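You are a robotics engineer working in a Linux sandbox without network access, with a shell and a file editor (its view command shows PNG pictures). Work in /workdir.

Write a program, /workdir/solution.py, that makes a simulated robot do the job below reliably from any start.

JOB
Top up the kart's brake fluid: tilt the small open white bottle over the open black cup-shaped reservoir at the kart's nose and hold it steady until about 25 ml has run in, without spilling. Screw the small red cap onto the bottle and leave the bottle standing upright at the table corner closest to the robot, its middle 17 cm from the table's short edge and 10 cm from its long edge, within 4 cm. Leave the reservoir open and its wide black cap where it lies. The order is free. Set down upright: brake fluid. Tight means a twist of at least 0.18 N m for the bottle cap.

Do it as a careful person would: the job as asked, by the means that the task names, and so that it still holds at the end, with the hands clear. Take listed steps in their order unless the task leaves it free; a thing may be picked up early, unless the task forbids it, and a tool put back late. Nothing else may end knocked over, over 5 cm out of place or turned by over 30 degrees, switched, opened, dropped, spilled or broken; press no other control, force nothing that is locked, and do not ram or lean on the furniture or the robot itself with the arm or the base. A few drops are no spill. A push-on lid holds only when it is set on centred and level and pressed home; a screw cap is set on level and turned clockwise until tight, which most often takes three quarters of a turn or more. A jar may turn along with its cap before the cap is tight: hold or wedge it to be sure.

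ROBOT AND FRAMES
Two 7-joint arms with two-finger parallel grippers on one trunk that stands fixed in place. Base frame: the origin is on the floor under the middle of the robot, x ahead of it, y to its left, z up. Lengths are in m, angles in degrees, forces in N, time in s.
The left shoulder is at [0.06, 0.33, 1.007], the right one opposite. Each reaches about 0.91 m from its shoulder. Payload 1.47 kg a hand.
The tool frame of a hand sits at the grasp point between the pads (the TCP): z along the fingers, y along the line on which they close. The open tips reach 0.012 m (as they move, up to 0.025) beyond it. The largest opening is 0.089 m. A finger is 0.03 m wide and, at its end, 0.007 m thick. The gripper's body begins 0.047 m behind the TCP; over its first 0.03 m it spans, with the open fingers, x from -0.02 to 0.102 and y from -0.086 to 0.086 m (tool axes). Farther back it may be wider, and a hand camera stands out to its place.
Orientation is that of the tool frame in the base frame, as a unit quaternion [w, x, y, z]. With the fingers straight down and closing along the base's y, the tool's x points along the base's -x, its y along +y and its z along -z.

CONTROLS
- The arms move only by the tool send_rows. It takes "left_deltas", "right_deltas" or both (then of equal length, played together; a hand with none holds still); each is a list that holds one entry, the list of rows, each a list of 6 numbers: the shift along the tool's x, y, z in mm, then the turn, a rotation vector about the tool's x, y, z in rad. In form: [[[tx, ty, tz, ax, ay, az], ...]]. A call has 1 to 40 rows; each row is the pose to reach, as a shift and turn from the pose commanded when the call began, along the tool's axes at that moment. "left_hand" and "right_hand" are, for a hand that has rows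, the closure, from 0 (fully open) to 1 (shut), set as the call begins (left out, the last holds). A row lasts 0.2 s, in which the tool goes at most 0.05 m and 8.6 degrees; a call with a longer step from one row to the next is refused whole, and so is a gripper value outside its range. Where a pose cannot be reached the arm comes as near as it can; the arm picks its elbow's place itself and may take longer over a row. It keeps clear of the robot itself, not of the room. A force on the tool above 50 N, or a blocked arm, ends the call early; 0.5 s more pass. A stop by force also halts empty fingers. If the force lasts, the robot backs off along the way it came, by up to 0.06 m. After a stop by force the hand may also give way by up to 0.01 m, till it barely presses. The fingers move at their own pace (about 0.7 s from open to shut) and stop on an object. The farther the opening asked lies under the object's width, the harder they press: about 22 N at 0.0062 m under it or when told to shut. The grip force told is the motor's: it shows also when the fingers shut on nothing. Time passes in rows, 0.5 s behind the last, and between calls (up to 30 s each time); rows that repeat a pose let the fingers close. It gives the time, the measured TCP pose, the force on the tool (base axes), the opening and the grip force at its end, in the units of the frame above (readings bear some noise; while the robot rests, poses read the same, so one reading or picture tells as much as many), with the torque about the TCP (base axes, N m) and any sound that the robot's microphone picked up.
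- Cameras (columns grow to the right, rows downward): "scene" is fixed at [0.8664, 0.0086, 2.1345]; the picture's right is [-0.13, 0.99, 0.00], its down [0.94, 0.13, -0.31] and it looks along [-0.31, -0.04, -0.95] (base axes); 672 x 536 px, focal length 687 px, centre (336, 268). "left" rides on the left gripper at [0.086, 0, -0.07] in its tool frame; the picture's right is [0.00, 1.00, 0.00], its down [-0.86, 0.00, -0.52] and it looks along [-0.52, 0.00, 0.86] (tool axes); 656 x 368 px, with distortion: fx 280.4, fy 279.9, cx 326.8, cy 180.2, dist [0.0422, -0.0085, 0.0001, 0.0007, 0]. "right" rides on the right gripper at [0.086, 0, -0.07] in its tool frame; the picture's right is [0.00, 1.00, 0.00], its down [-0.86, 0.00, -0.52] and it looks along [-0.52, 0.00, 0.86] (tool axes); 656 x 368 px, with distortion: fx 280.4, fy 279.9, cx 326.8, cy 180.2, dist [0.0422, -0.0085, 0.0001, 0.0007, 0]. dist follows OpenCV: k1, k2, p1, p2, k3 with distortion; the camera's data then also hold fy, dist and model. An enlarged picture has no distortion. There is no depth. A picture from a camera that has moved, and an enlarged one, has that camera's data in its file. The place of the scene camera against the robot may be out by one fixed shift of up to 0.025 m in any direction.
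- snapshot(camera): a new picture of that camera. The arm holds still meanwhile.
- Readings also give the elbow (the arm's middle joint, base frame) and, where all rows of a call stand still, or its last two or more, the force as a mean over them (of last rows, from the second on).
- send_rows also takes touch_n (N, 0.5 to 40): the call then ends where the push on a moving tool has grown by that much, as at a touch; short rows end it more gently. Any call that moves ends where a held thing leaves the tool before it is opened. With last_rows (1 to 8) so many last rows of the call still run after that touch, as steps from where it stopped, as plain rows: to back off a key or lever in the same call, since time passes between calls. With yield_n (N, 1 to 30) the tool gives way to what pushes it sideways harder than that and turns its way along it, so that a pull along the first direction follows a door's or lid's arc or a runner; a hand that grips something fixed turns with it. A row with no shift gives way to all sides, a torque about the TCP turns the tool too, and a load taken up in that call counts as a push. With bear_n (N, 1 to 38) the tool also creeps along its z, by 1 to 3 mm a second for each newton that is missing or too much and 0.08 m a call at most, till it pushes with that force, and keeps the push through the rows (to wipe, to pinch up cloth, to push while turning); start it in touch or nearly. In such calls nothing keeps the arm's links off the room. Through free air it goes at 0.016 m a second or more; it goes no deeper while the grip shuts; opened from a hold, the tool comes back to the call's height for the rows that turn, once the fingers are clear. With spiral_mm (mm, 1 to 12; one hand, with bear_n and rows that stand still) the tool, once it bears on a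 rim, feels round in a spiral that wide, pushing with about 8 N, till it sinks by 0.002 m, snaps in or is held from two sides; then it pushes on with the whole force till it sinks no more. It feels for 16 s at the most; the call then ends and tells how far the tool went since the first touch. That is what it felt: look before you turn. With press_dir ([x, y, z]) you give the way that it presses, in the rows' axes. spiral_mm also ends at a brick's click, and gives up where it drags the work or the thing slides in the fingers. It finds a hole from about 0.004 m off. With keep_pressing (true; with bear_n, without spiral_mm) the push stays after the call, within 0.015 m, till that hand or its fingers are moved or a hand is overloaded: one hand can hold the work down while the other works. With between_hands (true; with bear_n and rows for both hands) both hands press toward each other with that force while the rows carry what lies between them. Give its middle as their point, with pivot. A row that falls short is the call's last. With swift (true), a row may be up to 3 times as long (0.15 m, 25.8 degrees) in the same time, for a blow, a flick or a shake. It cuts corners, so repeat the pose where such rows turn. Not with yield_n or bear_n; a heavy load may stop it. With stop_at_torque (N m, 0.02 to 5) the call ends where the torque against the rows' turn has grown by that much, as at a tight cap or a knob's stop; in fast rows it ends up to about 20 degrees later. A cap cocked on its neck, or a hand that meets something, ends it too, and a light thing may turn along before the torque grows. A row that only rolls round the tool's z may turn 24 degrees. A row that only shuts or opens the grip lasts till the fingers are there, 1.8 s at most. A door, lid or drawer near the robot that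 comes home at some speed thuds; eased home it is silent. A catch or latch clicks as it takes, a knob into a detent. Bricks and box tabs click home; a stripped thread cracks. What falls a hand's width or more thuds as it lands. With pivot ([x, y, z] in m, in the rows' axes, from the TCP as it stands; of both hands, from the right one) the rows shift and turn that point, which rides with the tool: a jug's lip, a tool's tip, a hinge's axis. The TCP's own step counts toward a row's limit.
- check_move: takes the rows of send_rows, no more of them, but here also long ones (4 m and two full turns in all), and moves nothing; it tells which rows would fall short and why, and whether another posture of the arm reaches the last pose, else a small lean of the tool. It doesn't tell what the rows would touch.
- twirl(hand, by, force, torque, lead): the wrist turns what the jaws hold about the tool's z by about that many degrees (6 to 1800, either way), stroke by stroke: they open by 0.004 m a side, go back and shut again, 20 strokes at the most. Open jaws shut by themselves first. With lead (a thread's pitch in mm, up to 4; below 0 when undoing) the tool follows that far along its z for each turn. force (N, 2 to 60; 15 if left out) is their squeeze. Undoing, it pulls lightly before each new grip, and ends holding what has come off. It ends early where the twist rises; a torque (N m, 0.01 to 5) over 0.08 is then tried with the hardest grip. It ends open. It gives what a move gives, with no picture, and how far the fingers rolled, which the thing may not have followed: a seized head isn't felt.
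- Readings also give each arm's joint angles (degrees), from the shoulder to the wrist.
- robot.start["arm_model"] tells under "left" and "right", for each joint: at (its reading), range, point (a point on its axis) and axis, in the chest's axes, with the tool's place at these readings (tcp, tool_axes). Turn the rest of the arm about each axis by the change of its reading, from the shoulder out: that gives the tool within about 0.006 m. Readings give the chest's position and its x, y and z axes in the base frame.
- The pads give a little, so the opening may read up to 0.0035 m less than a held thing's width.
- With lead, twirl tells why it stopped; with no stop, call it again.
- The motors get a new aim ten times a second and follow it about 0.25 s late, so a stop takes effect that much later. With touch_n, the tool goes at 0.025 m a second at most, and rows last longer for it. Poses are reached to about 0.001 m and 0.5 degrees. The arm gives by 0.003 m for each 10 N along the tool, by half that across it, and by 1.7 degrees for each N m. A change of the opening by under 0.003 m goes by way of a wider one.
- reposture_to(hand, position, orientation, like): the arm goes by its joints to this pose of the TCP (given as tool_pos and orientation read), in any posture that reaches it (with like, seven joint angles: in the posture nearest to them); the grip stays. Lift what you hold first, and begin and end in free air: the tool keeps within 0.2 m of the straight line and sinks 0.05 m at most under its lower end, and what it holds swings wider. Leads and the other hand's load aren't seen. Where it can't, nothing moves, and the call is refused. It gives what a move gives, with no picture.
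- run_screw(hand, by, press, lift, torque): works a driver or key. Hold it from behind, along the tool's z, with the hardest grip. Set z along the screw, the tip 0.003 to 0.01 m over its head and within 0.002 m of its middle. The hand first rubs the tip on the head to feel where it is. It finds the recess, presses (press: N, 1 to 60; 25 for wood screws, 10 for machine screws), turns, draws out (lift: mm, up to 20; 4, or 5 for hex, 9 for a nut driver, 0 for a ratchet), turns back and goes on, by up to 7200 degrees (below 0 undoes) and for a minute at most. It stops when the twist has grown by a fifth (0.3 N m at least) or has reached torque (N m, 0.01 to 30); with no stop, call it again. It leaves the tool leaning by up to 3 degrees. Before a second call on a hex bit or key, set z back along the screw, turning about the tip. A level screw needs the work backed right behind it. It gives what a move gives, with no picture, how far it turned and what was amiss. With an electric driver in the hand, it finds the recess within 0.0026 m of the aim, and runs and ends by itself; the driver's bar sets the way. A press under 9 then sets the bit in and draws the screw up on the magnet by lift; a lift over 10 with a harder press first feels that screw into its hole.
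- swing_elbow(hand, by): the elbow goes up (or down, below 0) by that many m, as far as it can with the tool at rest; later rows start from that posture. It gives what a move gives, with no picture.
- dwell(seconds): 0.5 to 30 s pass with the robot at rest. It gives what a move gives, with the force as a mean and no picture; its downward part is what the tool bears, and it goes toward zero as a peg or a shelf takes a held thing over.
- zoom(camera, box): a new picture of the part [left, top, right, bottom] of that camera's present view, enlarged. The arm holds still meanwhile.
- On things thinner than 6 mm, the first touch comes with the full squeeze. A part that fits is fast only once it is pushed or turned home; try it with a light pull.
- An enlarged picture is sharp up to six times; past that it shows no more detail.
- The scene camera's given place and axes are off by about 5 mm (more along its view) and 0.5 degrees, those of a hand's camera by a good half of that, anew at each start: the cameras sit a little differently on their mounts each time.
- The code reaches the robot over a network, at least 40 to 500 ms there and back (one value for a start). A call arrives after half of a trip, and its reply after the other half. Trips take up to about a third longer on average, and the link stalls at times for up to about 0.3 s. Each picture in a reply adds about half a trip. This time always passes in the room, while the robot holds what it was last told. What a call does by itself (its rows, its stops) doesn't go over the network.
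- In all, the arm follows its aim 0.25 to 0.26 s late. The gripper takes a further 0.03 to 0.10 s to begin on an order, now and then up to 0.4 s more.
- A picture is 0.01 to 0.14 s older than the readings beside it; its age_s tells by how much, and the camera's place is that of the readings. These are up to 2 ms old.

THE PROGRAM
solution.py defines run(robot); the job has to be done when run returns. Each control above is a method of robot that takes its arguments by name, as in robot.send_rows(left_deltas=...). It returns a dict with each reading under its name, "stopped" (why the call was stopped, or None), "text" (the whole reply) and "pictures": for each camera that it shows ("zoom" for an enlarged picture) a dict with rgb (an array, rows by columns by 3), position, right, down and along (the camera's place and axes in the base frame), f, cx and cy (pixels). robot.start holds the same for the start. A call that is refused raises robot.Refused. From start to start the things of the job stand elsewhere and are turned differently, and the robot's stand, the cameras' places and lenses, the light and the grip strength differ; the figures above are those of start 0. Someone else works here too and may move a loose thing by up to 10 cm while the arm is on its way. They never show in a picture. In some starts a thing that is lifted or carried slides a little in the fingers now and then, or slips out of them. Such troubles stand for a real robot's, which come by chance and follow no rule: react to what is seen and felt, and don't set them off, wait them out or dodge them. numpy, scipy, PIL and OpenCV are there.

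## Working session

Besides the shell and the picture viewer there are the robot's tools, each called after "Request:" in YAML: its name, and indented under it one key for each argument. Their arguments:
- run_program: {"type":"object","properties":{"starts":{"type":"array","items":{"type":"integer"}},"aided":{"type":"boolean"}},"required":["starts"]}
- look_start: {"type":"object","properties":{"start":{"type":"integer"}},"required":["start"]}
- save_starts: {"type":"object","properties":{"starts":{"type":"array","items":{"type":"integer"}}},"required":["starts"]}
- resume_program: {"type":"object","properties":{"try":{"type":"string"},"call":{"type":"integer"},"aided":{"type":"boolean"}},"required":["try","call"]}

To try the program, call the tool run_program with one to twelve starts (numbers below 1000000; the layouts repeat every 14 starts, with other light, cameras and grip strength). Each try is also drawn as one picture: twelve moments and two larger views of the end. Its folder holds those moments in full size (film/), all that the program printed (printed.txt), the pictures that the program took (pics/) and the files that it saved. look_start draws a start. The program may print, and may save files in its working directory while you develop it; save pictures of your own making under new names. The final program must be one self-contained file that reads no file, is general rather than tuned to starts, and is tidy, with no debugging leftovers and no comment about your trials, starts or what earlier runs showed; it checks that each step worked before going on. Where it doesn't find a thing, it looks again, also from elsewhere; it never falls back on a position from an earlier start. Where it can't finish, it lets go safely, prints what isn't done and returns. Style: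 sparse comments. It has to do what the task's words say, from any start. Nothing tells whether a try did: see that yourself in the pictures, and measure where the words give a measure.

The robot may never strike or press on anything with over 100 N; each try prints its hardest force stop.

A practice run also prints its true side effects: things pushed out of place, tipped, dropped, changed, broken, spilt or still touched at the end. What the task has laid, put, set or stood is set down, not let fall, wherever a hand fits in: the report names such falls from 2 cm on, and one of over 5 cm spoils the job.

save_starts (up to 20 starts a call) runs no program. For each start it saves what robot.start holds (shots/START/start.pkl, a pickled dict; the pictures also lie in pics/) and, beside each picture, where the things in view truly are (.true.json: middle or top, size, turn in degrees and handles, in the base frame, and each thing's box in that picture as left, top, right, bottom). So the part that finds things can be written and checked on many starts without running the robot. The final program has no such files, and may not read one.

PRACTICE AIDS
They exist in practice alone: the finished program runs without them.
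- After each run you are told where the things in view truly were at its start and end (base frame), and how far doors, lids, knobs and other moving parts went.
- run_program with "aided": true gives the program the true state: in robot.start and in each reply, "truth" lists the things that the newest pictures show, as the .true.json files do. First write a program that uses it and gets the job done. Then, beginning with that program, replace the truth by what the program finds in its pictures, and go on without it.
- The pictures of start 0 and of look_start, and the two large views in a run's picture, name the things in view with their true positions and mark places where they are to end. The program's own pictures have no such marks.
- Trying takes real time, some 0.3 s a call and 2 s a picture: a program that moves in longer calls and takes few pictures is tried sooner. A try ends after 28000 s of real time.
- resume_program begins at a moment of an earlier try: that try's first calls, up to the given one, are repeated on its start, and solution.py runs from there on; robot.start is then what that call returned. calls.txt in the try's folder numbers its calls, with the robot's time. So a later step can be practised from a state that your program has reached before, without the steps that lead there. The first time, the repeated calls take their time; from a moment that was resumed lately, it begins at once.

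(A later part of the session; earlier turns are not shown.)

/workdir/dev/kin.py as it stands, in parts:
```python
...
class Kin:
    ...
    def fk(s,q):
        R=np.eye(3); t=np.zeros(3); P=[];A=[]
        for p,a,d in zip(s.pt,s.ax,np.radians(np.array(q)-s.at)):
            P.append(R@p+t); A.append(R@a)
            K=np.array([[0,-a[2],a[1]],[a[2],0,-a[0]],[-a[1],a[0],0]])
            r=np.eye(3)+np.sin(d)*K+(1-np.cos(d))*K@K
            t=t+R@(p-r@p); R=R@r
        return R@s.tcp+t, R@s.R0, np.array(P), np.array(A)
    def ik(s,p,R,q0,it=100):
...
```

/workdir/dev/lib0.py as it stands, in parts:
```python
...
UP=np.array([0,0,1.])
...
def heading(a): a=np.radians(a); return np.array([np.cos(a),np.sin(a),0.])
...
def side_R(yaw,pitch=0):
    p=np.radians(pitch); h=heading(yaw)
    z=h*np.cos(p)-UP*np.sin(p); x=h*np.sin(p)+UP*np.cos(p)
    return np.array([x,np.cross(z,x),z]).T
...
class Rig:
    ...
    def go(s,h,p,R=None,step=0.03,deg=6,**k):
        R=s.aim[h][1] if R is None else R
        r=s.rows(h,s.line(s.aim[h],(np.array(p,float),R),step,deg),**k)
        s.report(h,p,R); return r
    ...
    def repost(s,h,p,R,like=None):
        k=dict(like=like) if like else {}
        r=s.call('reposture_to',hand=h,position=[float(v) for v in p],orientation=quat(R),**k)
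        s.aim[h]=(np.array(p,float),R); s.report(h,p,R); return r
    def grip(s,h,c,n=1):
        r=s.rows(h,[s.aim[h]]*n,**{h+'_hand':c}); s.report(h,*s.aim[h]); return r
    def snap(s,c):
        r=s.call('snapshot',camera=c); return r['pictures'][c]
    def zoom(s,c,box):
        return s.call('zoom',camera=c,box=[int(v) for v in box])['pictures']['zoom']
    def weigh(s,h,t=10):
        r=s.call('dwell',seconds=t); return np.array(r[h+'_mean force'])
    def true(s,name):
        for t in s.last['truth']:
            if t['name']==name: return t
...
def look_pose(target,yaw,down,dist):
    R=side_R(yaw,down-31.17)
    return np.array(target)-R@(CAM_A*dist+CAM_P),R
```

View /workdir/runs/004_start0/film.png

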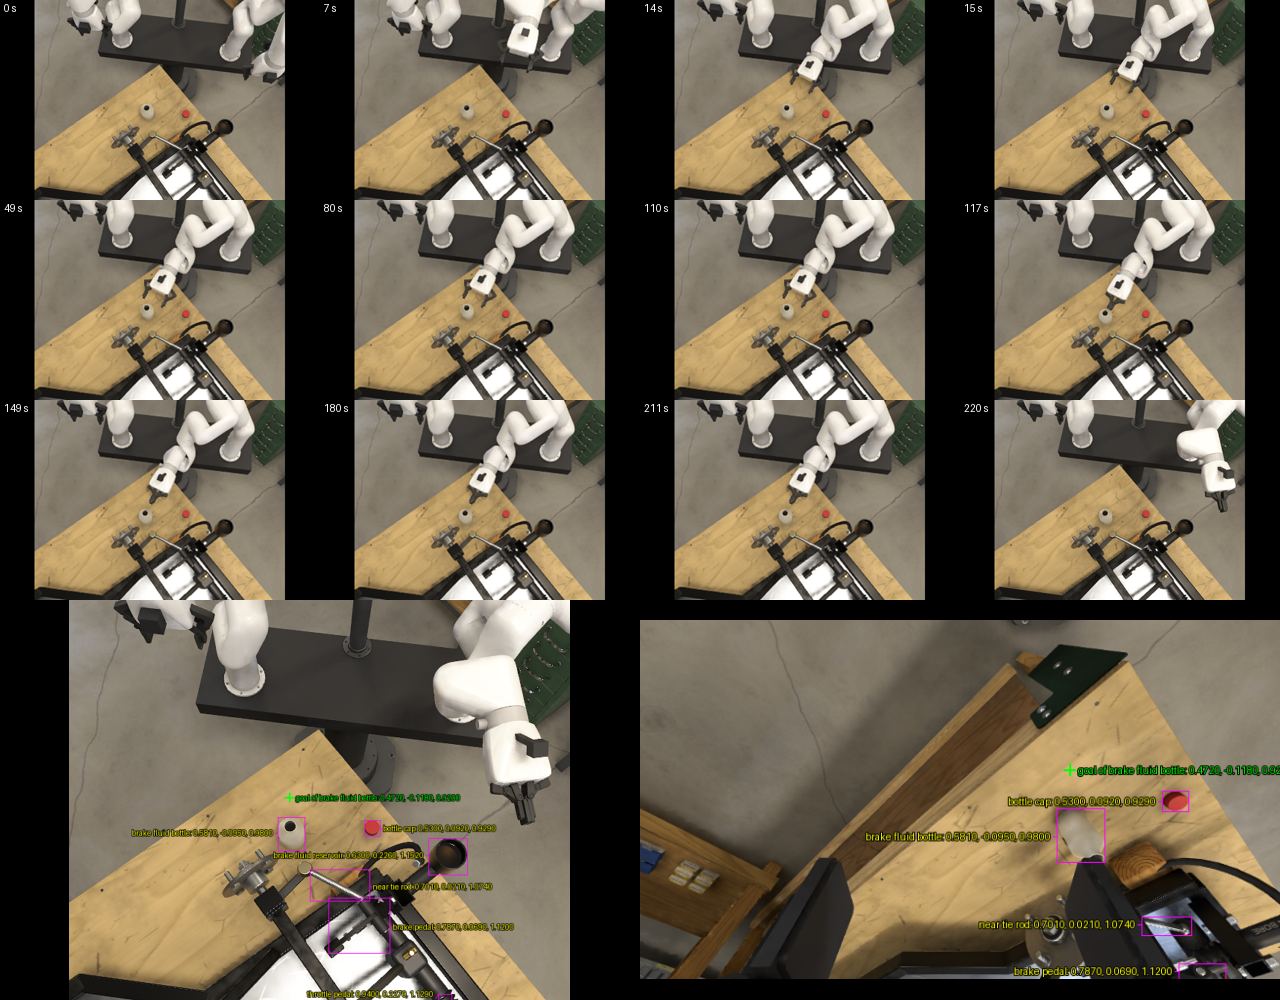

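```bash
cd /workdir; cat > dev/mont.py <<'EOF'
import sys, cv2, numpy as np, os
def mont(files,out,cols=2,scale=1.0):
    ims=[]
    for f in files:
        im=cv2.imread(f) if isinstance(f,str) else f
        if scale!=1: im=cv2.resize(im,None,fx=scale,fy=scale,interpolation=cv2.INTER_AREA if scale<1 else cv2.INTER_CUBIC)
        if isinstance(f,str): cv2.putText(im,os.path.basename(f)[:-4],(4,16),0,0.5,(0,255,255),1)
        ims.append(im)
    H=max(i.shape[0] for i in ims); W=max(i.shape[1] for i in ims)
    while len(ims)%cols: ims.append(np.zeros((1,1,3),np.uint8))
    rows=[]
    for k in range(0,len(ims),cols):
        h=max(i.shape[0] for i in ims[k:k+cols])
        rows.append(np.hstack([cv2.copyMakeBorder(i,0,h-i.shape[0],0,W-i.shape[1],0) for i in ims[k:k+cols]]))
    cv2.imwrite(out,np.vstack(rows))
if __name__=='__main__':
    mont(sys.argv[3:],'/workdir/view/m.png',int(sys.argv[1]),float(sys.argv[2]))
EOF
P=runs/004_start0/pics; python3 dev/mont.py 2 1 $P/008_left.png $P/012_left.png $P/009_zoom.png $P/010_scene.png
```

```text
(no output)
```

View /workdir/view/m.png

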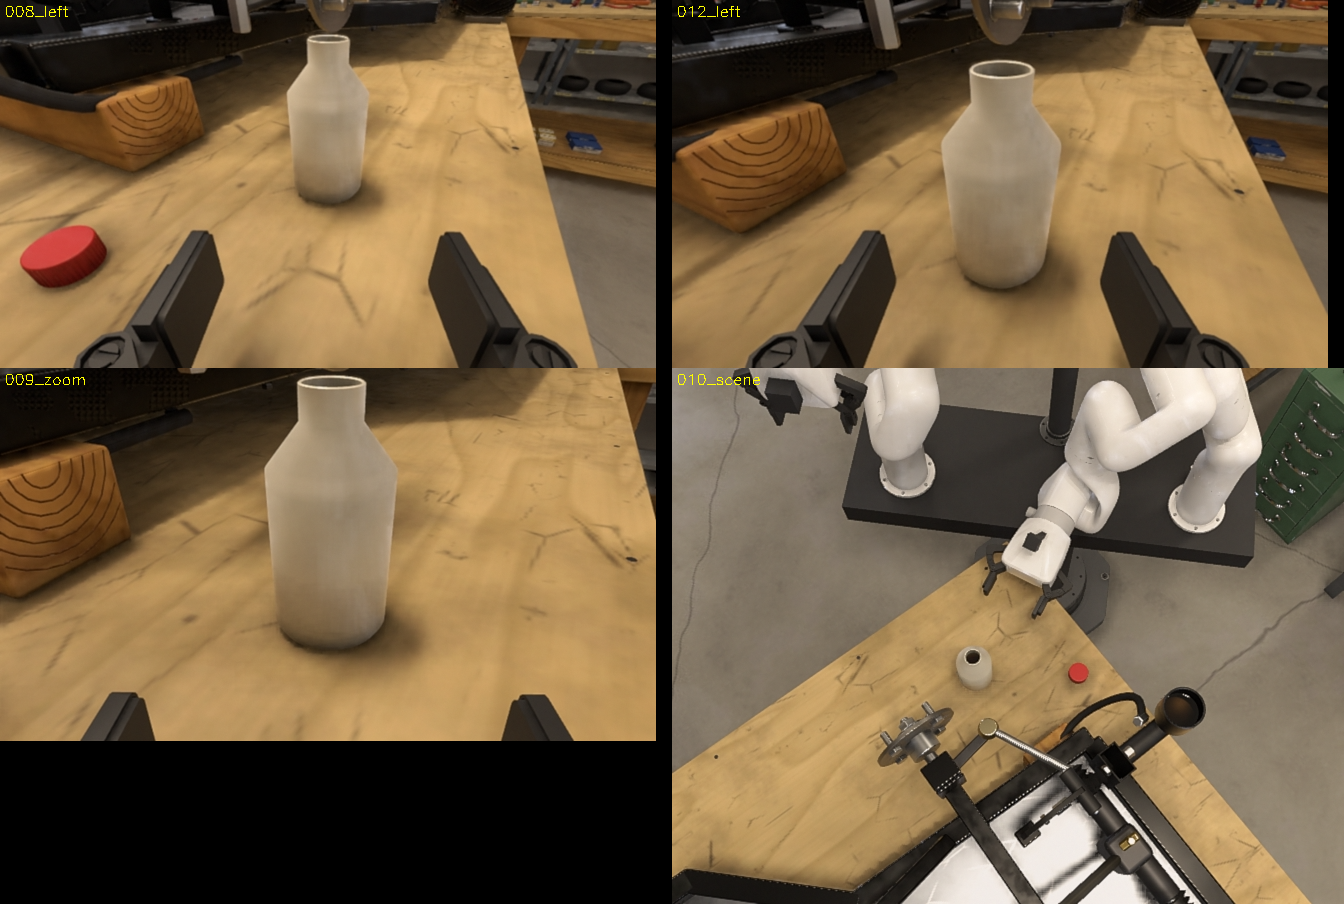

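```bash
cd /workdir/dev; python3 -c "
import pickle
for i in range(20):
    s=pickle.load(open(f'../shots/{i}/start.pkl','rb')); print(i,s['left_joint angles'],s['right_joint angles'])
"
cat > k3.py <<'EOF'
from kin import *
from lib0 import look_pose
np.set_printoptions(precision=2,suppress=True,linewidth=150)
for st in (0,1,9):
    s=pickle.load(open(f'../shots/{st}/start.pkl','rb'))
    k=Kin(s,'left')
    q1=k.ik(np.array([0.45,0.12,1.25]),side_R(-5,5),[15,-20,35,122,-120,38,120]); print(q1)
    for u in np.linspace(0,1,9):
        q=k.at+(q1-k.at)*u
        p,R,P,A=k.fk(q); print(q.round(),p,R[:,2],P[3],P[4])
EOF
python3 k3.py
```

```text
0 [82.8, -28.9, -52.7, 83.8, -24.6, 112.7, -156.1] [-66.6, -42.4, 30.2, 98.8, 22.5, 117.6, 147.5]
1 [-66.1, -42.2, 30.1, 98.8, 22.3, 117.5, 147.8] [-61.6, -40.6, 28.9, 99.1, 20.5, 116.3, 150.5]
2 [99.0, -57.0, -31.8, 95.6, -35.8, 131.0, -125.0] [-61.6, -40.6, 28.9, 99.1, 20.5, 116.3, 150.5]
3 [99.0, -57.0, -31.8, 95.6, -35.8, 131.0, -125.0] [-61.6, -40.6, 28.9, 99.1, 20.5, 116.3, 150.5]
4 [74.7, -45.6, -31.7, 98.2, -25.8, 120.2, -142.3] [52.2, 2.9, -21.9, 23.8, 2.4, 153.4, -147.5]
5 [99.0, -57.0, -31.8, 95.6, -35.8, 131.0, -125.0] [-61.6, -40.6, 28.9, 99.1, 20.5, 116.3, 150.5]
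6 [99.0, -57.0, -31.8, 95.6, -35.8, 131.0, -125.0] [-61.6, -40.6, 28.9, 99.1, 20.5, 116.3, 150.5]
7 [99.0, -57.0, -31.8, 95.6, -35.8, 131.0, -125.0] [-61.6, -40.6, 28.9, 99.1, 20.5, 116.3, 150.5]
8 [82.8, -28.9, -52.7, 83.8, -24.6, 112.7, -156.1] [-66.6, -42.4, 30.2, 98.8, 22.5, 117.6, 147.5]
9 [67.9, -42.9, -30.5, 98.6, -23.0, 118.0, -146.7] [-66.6, -42.4, 30.2, 98.8, 22.5, 117.6, 147.5]
10 [67.9, -42.9, -30.5, 98.6, -23.0, 118.0, -146.7] [-66.6, -42.4, 30.2, 98.8, 22.5, 117.6, 147.5]
11 [-58.3, -39.5, 27.8, 99.2, 19.2, 115.6, 152.4] [52.1, -37.6, -25.7, 99.5, -16.9, 114.3, -155.9]
12 [-58.3, -39.5, 27.8, 99.2, 19.2, 115.6, 152.4] [52.1, -37.6, -25.7, 99.5, -16.9, 114.3, -155.9]
13 [-66.1, -42.2, 30.1, 98.8, 22.3, 117.5, 147.8] [-61.6, -40.6, 28.9, 99.1, 20.5, 116.3, 150.5]
14 [99.0, -57.0, -31.8, 95.6, -35.8, 131.0, -125.0] [-61.6, -40.6, 28.9, 99.1, 20.5, 116.3, 150.5]
15 [99.0, -57.0, -31.8, 95.6, -35.8, 131.0, -125.0] [-61.6, -40.6, 28.9, 99.1, 20.5, 116.3, 150.5]
16 [67.9, -42.9, -30.5, 98.6, -23.0, 118.0, -146.7] [-66.6, -42.4, 30.2, 98.8, 22.5, 117.6, 147.5]
17 [96.4, -38.3, -52.6, 82.4, -34.1, 118.5, -147.2] [-51.8, -37.5, 25.6, 99.5, 16.8, 114.2, 156.0]
18 [67.9, -42.9, -30.5, 98.6, -23.0, 118.0, -146.7] [-66.6, -42.4, 30.2, 98.8, 22.5, 117.6, 147.5]
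19 [-66.1, -42.2, 30.1, 98.8, 22.3, 117.5, 147.8] [-61.6, -40.6, 28.9, 99.1, 20.5, 116.3, 150.5]
[ 12.76 -44.6   13.65 141.22 -87.65  16.4   99.03]
[  83.  -29.  -53.   84.  -25.  113. -156.] [0.43 0.33 1.23] [ 0. -0. -1.] [0.09 0.45 1.28] [0.36 0.36 1.48]
[  74.  -31.  -44.   91.  -32.  101. -124.] [0.47 0.34 1.24] [ 0.22  0.08 -0.97] [0.06 0.45 1.28] [0.34 0.35 1.47]
[ 65. -33. -36.  98. -40.  89. -92.] [0.49 0.35 1.26] [ 0.44  0.17 -0.88] [0.04 0.45 1.28] [0.32 0.34 1.45]
[ 57. -35. -28. 105. -48.  77. -60.] [0.5  0.34 1.29] [ 0.64  0.24 -0.73] [0.01 0.45 1.27] [0.29 0.32 1.44]
[ 48. -37. -20. 112. -56.  65. -29.] [0.51 0.32 1.32] [ 0.8   0.28 -0.54] [-0.02  0.44  1.27] [0.27 0.3  1.42]
[ 39. -39. -11. 120. -64.  53.   3.] [0.5  0.28 1.34] [ 0.91  0.26 -0.34] [-0.04  0.43  1.27] [0.25 0.28 1.39]
[ 30. -41.  -3. 127. -72.  40.  35.] [0.49 0.23 1.34] [ 0.97  0.18 -0.17] [-0.07  0.41  1.26] [0.23 0.25 1.36]
[ 22. -43.   5. 134. -80.  28.  67.] [0.47 0.17 1.31] [ 1.    0.05 -0.08] [-0.09  0.38  1.26] [0.22 0.23 1.33]
[ 13. -45.  14. 141. -88.  16.  99.] [0.45 0.12 1.25] [ 0.99 -0.09 -0.09] [-0.11  0.36  1.25] [0.21 0.22 1.28]
[ 12.8  -44.65  13.67 141.28 -87.62  16.46  99.03]
[-66. -42.  30.  99.  22. 117. 148.] [0.33 0.33 1.23] [-0. -0. -1.] [0.02 0.17 1.25] [0.26 0.29 1.48]
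[-56. -43.  28. 104.   9. 105. 142.] [0.33 0.38 1.23] [ 0.04  0.24 -0.97] [-0.01  0.18  1.25] [0.26 0.28 1.46]
[-46. -43.  26. 109.  -5.  92. 136.] [0.35 0.42 1.24] [ 0.11  0.47 -0.88] [-0.04  0.2   1.25] [0.25 0.28 1.44]
[-36. -43.  24. 115. -19.  80. 130.] [0.37 0.44 1.27] [ 0.23  0.65 -0.72] [-0.06  0.21  1.25] [0.25 0.27 1.42]
[-27. -43.  22. 120. -33.  67. 123.] [0.41 0.43 1.29] [ 0.41  0.74 -0.53] [-0.08  0.24  1.25] [0.24 0.26 1.39]
[-17. -44.  20. 125. -46.  54. 117.] [0.45 0.39 1.31] [ 0.62  0.71 -0.34] [-0.09  0.26  1.25] [0.24 0.25 1.37]
[ -7. -44.  18. 131. -60.  42. 111.] [0.48 0.31 1.32] [ 0.82  0.55 -0.18] [-0.1   0.29  1.25] [0.23 0.24 1.34]
[  3. -44.  16. 136. -74.  29. 105.] [0.48 0.22 1.3 ] [ 0.96  0.26 -0.08] [-0.11  0.32  1.25] [0.22 0.23 1.31]
[ 13. -45.  14. 141. -88.  16.  99.] [0.45 0.12 1.25] [ 0.99 -0.09 -0.09] [-0.11  0.36  1.25] [0.21 0.22 1.28]
[ 12.79 -44.64  13.64 141.26 -87.64  16.42  99.02]
[  68.  -43.  -30.   99.  -23.  118. -147.] [0.33 0.33 1.23] [ 0.  0. -1.] [0.02 0.49 1.25] [0.26 0.37 1.48]
[  61.  -43.  -25.  104.  -31.  105. -116.] [0.37 0.33 1.24] [ 0.25  0.08 -0.96] [-0.    0.49  1.25] [0.24 0.35 1.47]
[ 54. -43. -19. 109. -39.  93. -85.] [0.41 0.33 1.26] [ 0.48  0.18 -0.86] [-0.02  0.47  1.25] [0.23 0.33 1.45]
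[ 47. -44. -14. 115. -47.  80. -55.] [0.43 0.32 1.29] [ 0.67  0.27 -0.69] [-0.04  0.46  1.25] [0.22 0.3  1.43]
[ 40. -44.  -8. 120. -55.  67. -24.] [0.45 0.3  1.32] [ 0.81  0.31 -0.49] [-0.06  0.44  1.25] [0.21 0.28 1.41]
[ 33. -44.  -3. 125. -63.  55.   7.] [0.46 0.26 1.34] [ 0.91  0.29 -0.3 ] [-0.08  0.42  1.25] [0.2  0.26 1.38]
[ 27. -44.   3. 131. -71.  42.  38.] [0.46 0.22 1.34] [ 0.97  0.2  -0.14] [-0.09  0.4   1.25] [0.2  0.24 1.35]
[ 20. -44.   8. 136. -80.  29.  68.] [0.46 0.17 1.31] [ 1.    0.07 -0.07] [-0.1   0.38  1.25] [0.21 0.23 1.32]
[ 13. -45.  14. 141. -88.  16.  99.] [0.45 0.12 1.25] [ 0.99 -0.09 -0.09] [-0.11  0.36  1.25] [0.21 0.22 1.28]
```

```bash
cd /workdir/dev; sed -n '3,30p' kin.py | sed '/^def side_R/,$d' > kinpart.py; cat >> lib0.py <<'EOF'
def joint_go(g,h,p,R,seed,maxstep=60):
    k=Kin(g.robot.start,h); q0=np.array(g.last[h+'_joint angles']); q1=k.ik(np.array(p,float),R,seed)
    print('want',q1.round())
    n=int(np.ceil(np.abs(q1-q0).max()/maxstep))
    for i in range(1,n+1):
        q=q0+(q1-q0)*i/n; pp,RR,_,_=k.fk(q)
        if i==n: pp,RR=p,R
        print('   like',q.round())
        g.repost(h,pp,RR,like=[float(v) for v in q])
EOF
cat > e2.py <<'EOF'
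def run(robot):
    g=Rig(robot)
    B=np.array(g.true('brake fluid bottle')['centre']); Rv=np.array(g.true('brake fluid reservoir')['centre']); Rv[2]=1.183
    joint_go(g,'left',[0.43,0.0,1.15],side_R(-25,5),[20,-10,30,135,-140,38,140])
    yaw=-20; R=side_R(yaw,5); G=np.array([B[0],B[1],0.978])
    g.go('left',G-0.12*heading(yaw)+UP*0.1,R)
    g.go('left',G-0.12*heading(yaw),R)
    g.snap('scene')
    g.go('left',G-0.06*heading(yaw),R)
    r=g.go('left',G,R,step=0.02)
    if r['stopped']: return
    g.snap('left')
    g.grip('left',1.0)
    g.snap('left')
    g.go('left',G+UP*0.01,R,step=0.01)
    g.go('left',G+UP*0.02-0.06*heading(yaw),R,step=0.02)
    print('full',g.weigh('left',30))
    g.snap('left')
    g.go('left',[0.5,-0.05,1.15],side_R(-10,5))
    g.go('left',[0.5,0.0,1.28],side_R(-5,5))
    g.go('left',[0.56,Rv[1]+0.1,1.28],side_R(15,5))
    g.snap('left')
    p,R=look_pose(Rv,60,55,0.2)
    joint_go(g,'right',p+[-0.1,-0.2,0.1],R,[-7,19,56,91,18,15,-36])
    g.go('right',p,R)
    g.snap('right'); g.zoom('right',[252,130,402,230]); g.snap('scene')
    print('full',g.weigh('left',30))
    print(g.last['text']); print(g.last['truth'])
EOF
cat lib0.py kinpart.py e2.py > ../solution.py
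```

```text
(no output)
```

Request:
run_program:
  starts: [0]
  aided: true

```text
start 0: the program ran to its end; ended at 110 s after 31 calls; force stops 0; side effects: fluid bottle is still touched; picture: runs/005_start0/film.png
truly, at the start (base frame, m): brake fluid bottle middle [0.556, -0.091, 0.98], turned 40.0 degrees; brake fluid reservoir middle [0.63, 0.226, 1.152], turned -45.0 degrees; build table front strip top [0.651, -0.297, 0.92], turned -45.0 degrees; bottle cap middle [0.53, 0.092, 0.929], turned -45.0 degrees; near tie rod middle [0.701, 0.021, 1.074], turned to -0.0 degrees (shut -20.0, open 20.0); near front hub middle [0.708, -0.152, 1.09], turned to -0.0 degrees (shut 0.0, open 360.0)
truly, at the end (base frame, m): brake fluid bottle middle [0.561, 0.326, 1.281], turned 75.0 degrees; brake fluid reservoir middle [0.63, 0.226, 1.152], turned -45.0 degrees; build table front strip top [0.651, -0.297, 0.92], turned -45.0 degrees; near tie rod middle [0.701, 0.021, 1.074], turned to -0.0 degrees (shut -20.0, open 20.0); brake pedal middle [0.787, 0.069, 1.12], turned to -0.0 degrees (shut 0.0, open 14.0); bottle cap middle [0.53, 0.092, 0.929], turned -45.0 degrees; near front spindle middle [0.726, -0.086, 1.076], turned to -0.0 degrees (shut -27.0, open 27.0); near front hub middle [0.708, -0.152, 1.09], turned to -0.0 degrees (shut 0.0, open 360.0); throttle pedal middle [0.94, 0.227, 1.129], turned to -0.0 degrees (shut 0.0, open 14.0)
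truly, parts that move: near tie rod turns from -20 (shut) to 20 (open) degrees: -0 at the start, -0 to -0 on the way, -0 at the end; near front hub turns from 0 (shut) to 360 (open) degrees: -0 at the start, -0 to -0 on the way, -0 at the end; brake pedal turns from 0 (shut) to 14 (open) degrees: -0 at the start, -0 to -0 on the way, -0 at the end; near front spindle turns from -27 (shut) to 27 (open) degrees: -0 at the start, -0 to -0 on the way, -0 at the end; throttle pedal turns from 0 (shut) to 14 (open) degrees: -0 at the start, -0 to -0 on the way, -0 at the end
5] [-0.08 -0.05 -0.07] q [-7.8, 19.2, 57.3, 90.7, 14.9, 15.5, -34.0] el [0.1861, -0.3024, 1.2745] F [0.3, -0.4, -0.7] op 0.0887 0.1
full [-0.01  0.04 -1.66]
t: 109.8
left_tool_pos: [0.5607, 0.3263, 1.2796]
left_orientation: [-0.088, 0.731, 0.097, 0.669]
left_force: [-0.2, -0.5, -1.2]
left_mean force: [-0.01, 0.04, -1.66]
left_wrist_torque: [-0.02, -0.01, -0.02]
left_opening: 0.0591
left_grip_force: 21.8
left_joint angles: [1.5, -30.7, -1.7, 128.5, -100.1, 15.4, 101.0]
left_elbow: [-0.0456, 0.3331, 1.2864]
right_tool_pos: [0.5874, 0.1524, 1.2404]
right_orientation: [-0.272, 0.726, 0.419, 0.473]
right_force: [0.7, 0.2, 0.6]
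right_mean force: [-0.02, 0.0, -0.03]
right_wrist_torque: [-0.02, -0.03, -0.03]
right_opening: 0.0887
right_grip_force: 0.0
right_joint angles: [-7.9, 19.2, 57.4, 90.7, 15.0, 15.4, -34.1]
right_elbow: [0.1861, -0.3024, 1.2745]
chest position: [-0.0002, -0.0, 1.0069]
chest axes: [[1.0, 0.0, 0.0], [0.0, 1.0, 0.0], [0.0, 0.0, 1.0]]
[{'name': 'brake fluid bottle', 'centre': [0.561, 0.326, 1.281], 'size': [0.06, 0.059, 0.12], 'yaw': 75.0, 'tilt': 0, 'foot_top_z': [1.221, 1.341]}, {'name': 'brake fluid reservoir', 'centre': [0.63, 0.226, 1.152], 'size': [0.06, 0.06, 0.062], 'yaw': -45.0, 'tilt': 0, 'foot_top_z': [1.121, 1.183]}, {'name': 'build table front strip', 'top': [0.651, -0.297, 0.92], 'size': [0.6, 0.16], 'yaw': -45.0}, {'name': 'near tie rod', 'centre': [0.701, 0.021, 1.074], 'moves': 'turns', 'axis': [0.0, 0.0, 1.0], 'pivot': [0.725, 0.088, 1.07], 'now': -0.0, 'shut_open': [-20.0, 20.0]}, {'name': 'brake pedal', 'centre': [0.787, 0.069, 1.12], 'handles': [[0.767, 0.088, 1.152]], 'moves': 'turns', 'axis': [-0.71, -0.71, 0.0], 'pivot': [0.822, 0.034, 1.03], 'now': -0.0, 'shut_open': [0.0, 14.0]}, {'name': 'bottle cap', 'centre': [0.53, 0.092, 0.929], 'size': [0.035, 0.035, 0.018], 'yaw': -45.0, 'tilt': 0, 'foot_top_z': [0.92, 0.938]}, {'name': 'near front spindle', 'centre': [0.726, -0.086, 1.076], 'moves': 'turns', 'axis': [0.0, 0.0, 1.0], 'pivot': [0.755, -0.105, 1.09], 'now': -0.0, 'shut_open': [-27.0, 27.0]}, {'name': 'near front hub', 'centre': [0.708, -0.152, 1.09], 'handles': [[0.721, -0.191, 1.127]], 'moves': 'turns', 'axis': [-0.71, -0.71, 0.0], 'pivot': [0.709, -0.151, 1.09], 'now': -0.0, 'shut_open': [0.0, 360.0]}, {'name': 'throttle pedal', 'centre': [0.94, 0.227, 1.129], 'handles': [[0.919, 0.247, 1.164]], 'moves': 'turns', 'axis': [-0.71, -0.71, 0.0], 'pivot':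 [0.974, 0.193, 1.03], 'now': -0.0, 'shut_open': [0.0, 14.0]}]
```

```bash
cd /workdir; grep -v "^\[{" runs/005_start0/printed.txt | head -32; ls runs/005_start0/pics/*.png; P=runs/005_start0/pics; python3 dev/mont.py 3 1 $(ls $P/*.png | grep -v 000_)
```

```text
want [  19.  -31.   22.  139. -135.   18.  149.]
   like [  72.  -29.  -40.   93.  -43.   97. -105.]
1 t 1.9 left to [0.4873 0.3496 1.2574] err [ 0.1 -0.  -0.4] [0.17 0.   0.17] q [73.2, -29.6, -40.6, 93.1, -43.7, 97.3, -104.7] el [0.0616, 0.4468, 1.2828] F [0.8, 0.2, 0.2] op 0.089 0.0
   like [ 62. -29. -28. 102. -62.  81. -54.]
2 t 3.9 left to [0.5219 0.3347 1.3161] err [-0.4  0.3 -0.3] [0.08 0.1  0.11] q [61.8, -29.6, -27.8, 102.4, -61.6, 81.2, -54.3] el [0.0337, 0.4305, 1.2851] F [0.6, 0.6, 0.5] op 0.089 0.1
   like [ 51. -30. -15. 112. -80.  65.  -3.]
3 t 5.9 left to [0.5297 0.268  1.3698] err [ 0.1 -0.1 -0.1] [-0.13 -0.14  0.03] q [51.3, -29.9, -15.4, 111.7, -80.0, 65.3, -3.3] el [0.0054, 0.4174, 1.2849] F [-0.2, 0.1, 0.6] op 0.089 0.1
   like [ 41. -30.  -3. 121. -98.  49.  47.]
4 t 7.9 left to [0.5121 0.16   1.3732] err [-0.1 -0.1 -0.3] [-0.17 -0.01 -0.01] q [38.7, -30.1, -1.6, 120.9, -98.0, 48.6, 47.8] el [-0.0173, 0.3953, 1.2897] F [-0.5, 0.6, 0.8] op 0.089 0.0
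   like [  30.  -30.   10.  130. -117.   34.   98.]
5 t 9.9 left to [0.4766 0.0523 1.2969] err [ 0.3  0.  -0. ] [-0.14 -0.11  0.02] q [30.3, -30.4, 9.5, 130.2, -117.2, 33.9, 98.7] el [-0.0332, 0.374, 1.2852] F [0.5, -0.2, 0.1] op 0.089 0.0
   like [  19.  -31.   22.  139. -135.   18.  149.]
6 t 11.9 left to [0.43 0.   1.15] err [-0.5 -0.6 -0.4] [-0.09  0.09 -0.02] q [18.6, -30.8, 23.0, 139.4, -135.3, 17.7, 149.9] el [-0.0483, 0.3459, 1.282] F [-0.3, 0.5, 0.3] op 0.089 0.0
7 t 13.7 left to [ 0.4432 -0.05    1.078 ] err [0.7 0.3 0. ] [ 0.02 -0.07  0.19] q [18.1, -15.2, 34.7, 138.9, -125.8, 39.0, 145.9] el [0.0154, 0.3124, 1.3008] F [-0.3, -0.5, 0.2] op 0.089 0.0
8 t 15.8 left to [ 0.4432 -0.05    0.978 ] err [ 1.2 -0.4 -1.6] [-0.06 -0.05  0.12] q [19.6, 0.6, 38.2, 143.9, -134.0, 58.3, 154.8] el [0.0926, 0.2834, 1.3001] F [-0.7, -0.2, -0.8] op 0.089 0.1
10 t 17.8 left to [ 0.4996 -0.0705  0.978 ] err [ 0.2  0.4 -0.1] [-0.05  0.03  0.1 ] q [17.5, 9.8, 35.4, 134.2, -139.8, 57.3, 151.9] el [0.1397, 0.2745, 1.2897] F [-0.2, 0.0, -0.3] op 0.089 0.1
11 t 19.6 left to [ 0.556 -0.091  0.978] err [1.2 0.9 0.2] [ 0.02 -0.07  0.19] q [14.6, 19.4, 35.0, 123.1, -144.3, 55.3, 147.9] el [0.1848, 0.2662, 1.2721] F [-0.9, -0.1, -0.4] op 0.089 0.1
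13 t 22.0 left to [ 0.556 -0.091  0.978] err [0.7 0.6 0.5] [ 0.1  -0.08  0.11] q [14.6, 19.4, 35.0, 123.2, -144.4, 55.3, 147.9] el [0.1848, 0.2662, 1.2721] F [-0.7, 0.4, 0.6] op 0.0591 21.8
15 t 23.6 left to [ 0.556 -0.091  0.988] err [ 0.9  0.3 -0.5] [0.03 0.02 0.02] q [14.3, 18.2, 35.2, 122.9, -143.6, 54.0, 147.3] el [0.1781, 0.2691, 1.2718] F [0.4, -0.3, -2.1] op 0.0591 22.0
16 t 25.4 left to [ 0.4996 -0.0705  0.998 ] err [ 0.2 -0.7 -0.4] [0.11 0.   0.1 ] q [14.7, 7.1, 37.8, 133.5, -138.4, 54.2, 150.5] el [0.1274, 0.2768, 1.2888] F [-0.1, 0.2, -1.6] op 0.0591 21.4
full [-0.03 -0.02 -1.6 ]
19 t 59.1 left to [ 0.5  -0.05  1.15] err [ 0.8 -0.1  0.3] [0.14 0.03 0.17] q [13.8, -10.2, 35.7, 125.4, -109.2, 40.8, 126.2] el [0.0427, 0.3031, 1.3009] F [-0.9, 1.2, -2.4] op 0.0591 21.6
20 t 61.3 left to [0.5  0.   1.28] err [-0.5  1.1 -0.1] [-0.07 -0.05 -0.19] q [13.8, -21.4, 27.1, 119.0, -86.4, 32.7, 100.4] el [-0.007, 0.3213, 1.3006] F [0.6, 0.7, -1.6] op 0.0591 21.8
21 t 65.5 left to [0.56  0.326 1.28 ] err [ 0.8  0.7 -0.1] [-0.08  0.06  0.22] q [1.5, -30.7, -1.8, 128.5, -100.0, 15.4, 100.8] el [-0.0456, 0.3331, 1.2864] F [-0.7, -0.1, -1.5] op 0.0591 21.9
want [-30. -30.  33. 106.  74.  66. -67.]
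   like [-58. -39.  31. 101.  35. 105.  94.]
23 t 68.0 right to [ 0.4003 -0.2656  1.2379] err [-0.   0.4 -0.4] [-0.11  0.12  0.26] q [-55.0, -38.3, 30.3, 100.7, 34.1, 103.7, 94.9] el [-0.0011, -0.1952, 1.2659] F [0.3, 0.4, 1.0] op 0.0887 0.0
   like [-49. -36.  32. 102.  48.  92.  40.]
24 t 70.1 right to [ 0.4498 -0.1857  1.2643] err [ 0.1 -0.4 -0. ] [-0.22 -0.09  0.12] q [-49.5, -36.3, 32.1, 102.1, 48.8, 92.1, 39.8] el [-0.0089, -0.2054, 1.2687] F [0.6, -0.2, -0.6] op 0.0887 0.1
   like [-40. -33.  33. 104.  61.  79. -13.]
25 t 72.2 right to [ 0.4761 -0.1091  1.302 ] err [ 0.   0.5 -0.4] [0.03 0.3  0.29] q [-37.6, -31.9, 31.8, 103.9, 60.3, 77.9, -12.7] el [-0.018, -0.2379, 1.2794] F [0.5, -0.2, 0.3] op 0.0887 0.1
   like [-30. -30.  33. 106.  74.  66. -67.]
runs/005_start0/pics/000_left.png
runs/005_start0/pics/000_right.png
runs/005_start0/pics/000_scene.png
runs/005_start0/pics/011_scene.png
runs/005_start0/pics/014_left.png
runs/005_start0/pics/017_left.png
runs/005_start0/pics/022_left.png
runs/005_start0/pics/027_left.png
runs/005_start0/pics/035_right.png
runs/005_start0/pics/036_zoom.png
runs/005_start0/pics/037_scene.png
```

View /workdir/view/m.png

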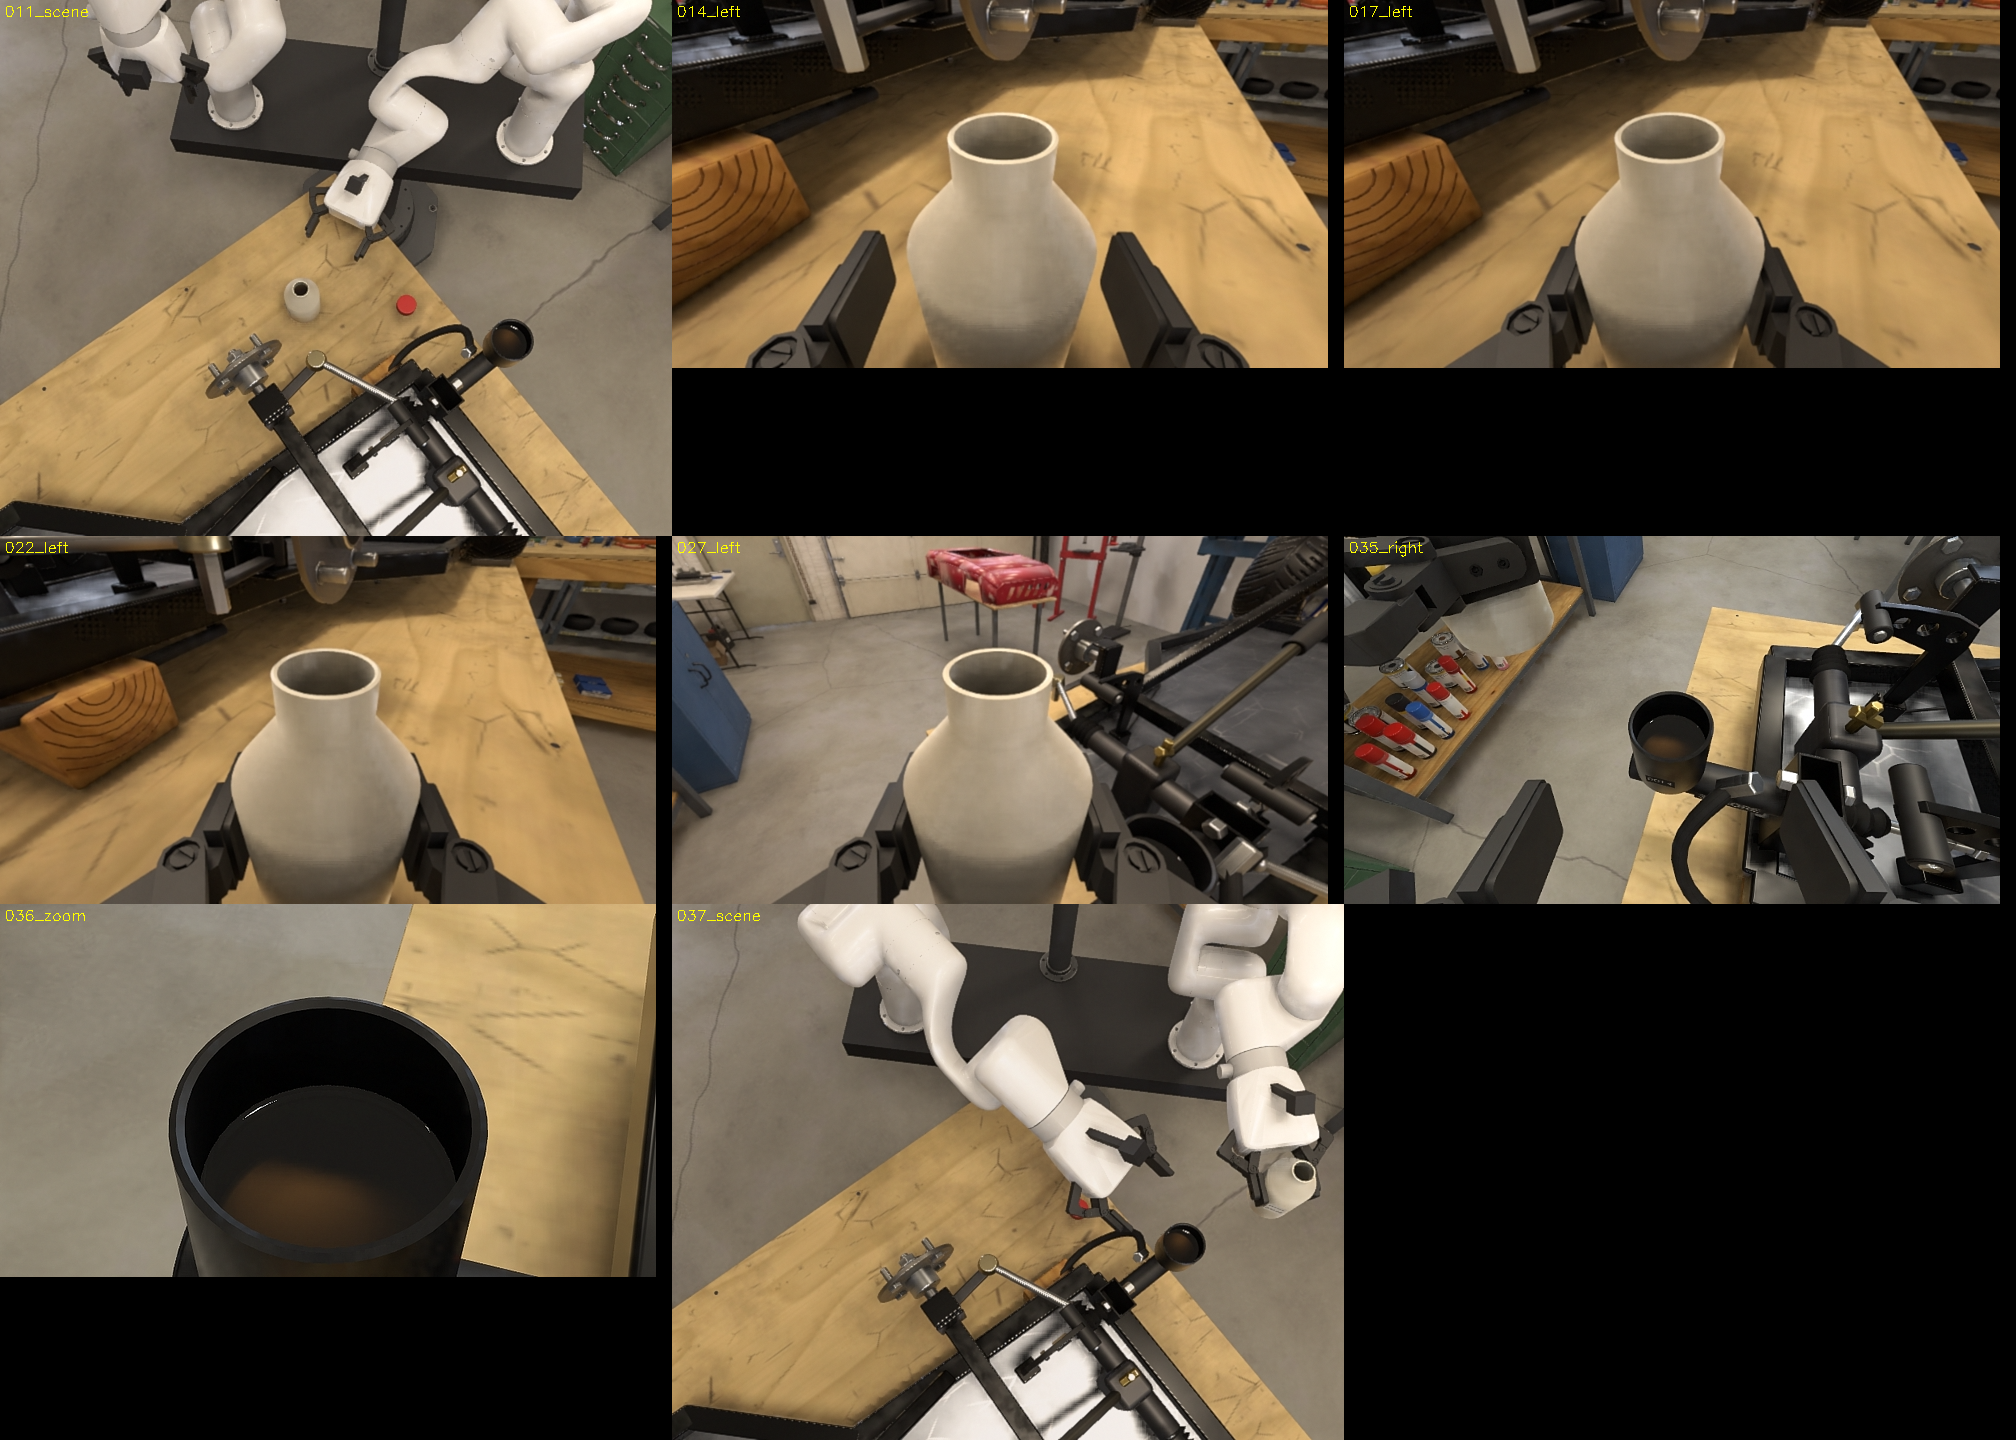

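```bash
cd /workdir/dev; cat > vis.py <<'EOF'
import json, cv2, numpy as np
def load(path):
    c=json.load(open(path[:-4]+'.json'))
    for k in ('position','right','down','along','dist'):
        if k in c: c[k]=np.array(c[k],float)
    c['rgb']=cv2.imread(path)[:,:,::-1].copy(); return c
def project(c,P):
    d=np.asarray(P,float)-c['position']; z=d@c['along']
    x,y=d@c['right']/z,d@c['down']/z
    if 'dist' in c:
        k1,k2,p1,p2,k3=c['dist']; r=x*x+y*y; g=1+r*(k1+r*(k2+r*k3))
        x,y=x*g+2*p1*x*y+p2*(r+2*x*x),y*g+p1*(r+2*y*y)+2*p2*x*y
    return np.stack([c['cx']+c['f']*x,c['cy']+c.get('fy',c['f'])*y],-1)
def circle(c,r,n=90):
    a=np.linspace(0,2*np.pi,n,endpoint=False)
    return np.array(c)+r*np.c_[np.cos(a),np.sin(a),0*a]
def overlay(c,sets,scale=3,gamma=1,box=None):
    im=(255*(c['rgb']/255.)**gamma).astype(np.uint8)[:,:,::-1]
    im=cv2.resize(im,None,fx=scale,fy=scale,interpolation=cv2.INTER_CUBIC)
    for P in sets:
        for u,v in project(c,P): cv2.circle(im,(int(u*scale),int(v*scale)),1,(0,255,0),-1)
    if box: im=im[box[1]*scale:box[3]*scale,box[0]*scale:box[2]*scale]
    return im
EOF
python3 -c "
from vis import *
from mont import mont
B=[0.556,-0.091]
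prof=[(0.029,0.0),(0.03,0.078),(0.014,0.1),(0.014,0.12),(0.012,0.12)]
S=[circle(B+[0.92+h],r) for r,h in prof]
a=overlay(load('../runs/005_start0/pics/014_left.png'),S,3,box=(200,80,460,368))
b=overlay(load('../runs/004_start0/pics/009_zoom.png'),S,3,box=(200,0,460,300))
R=[0.63,0.226]
c=overlay(load('../runs/005_start0/pics/036_zoom.png'),[circle(R+[1.183],0.03),circle(R+[1.183],0.027),circle(R+[1.157],0.027)],2,0.5,box=(140,70,520,373))
mont([a,b,c],'../view/m.png',3)
"
```

```text
(no output)
```

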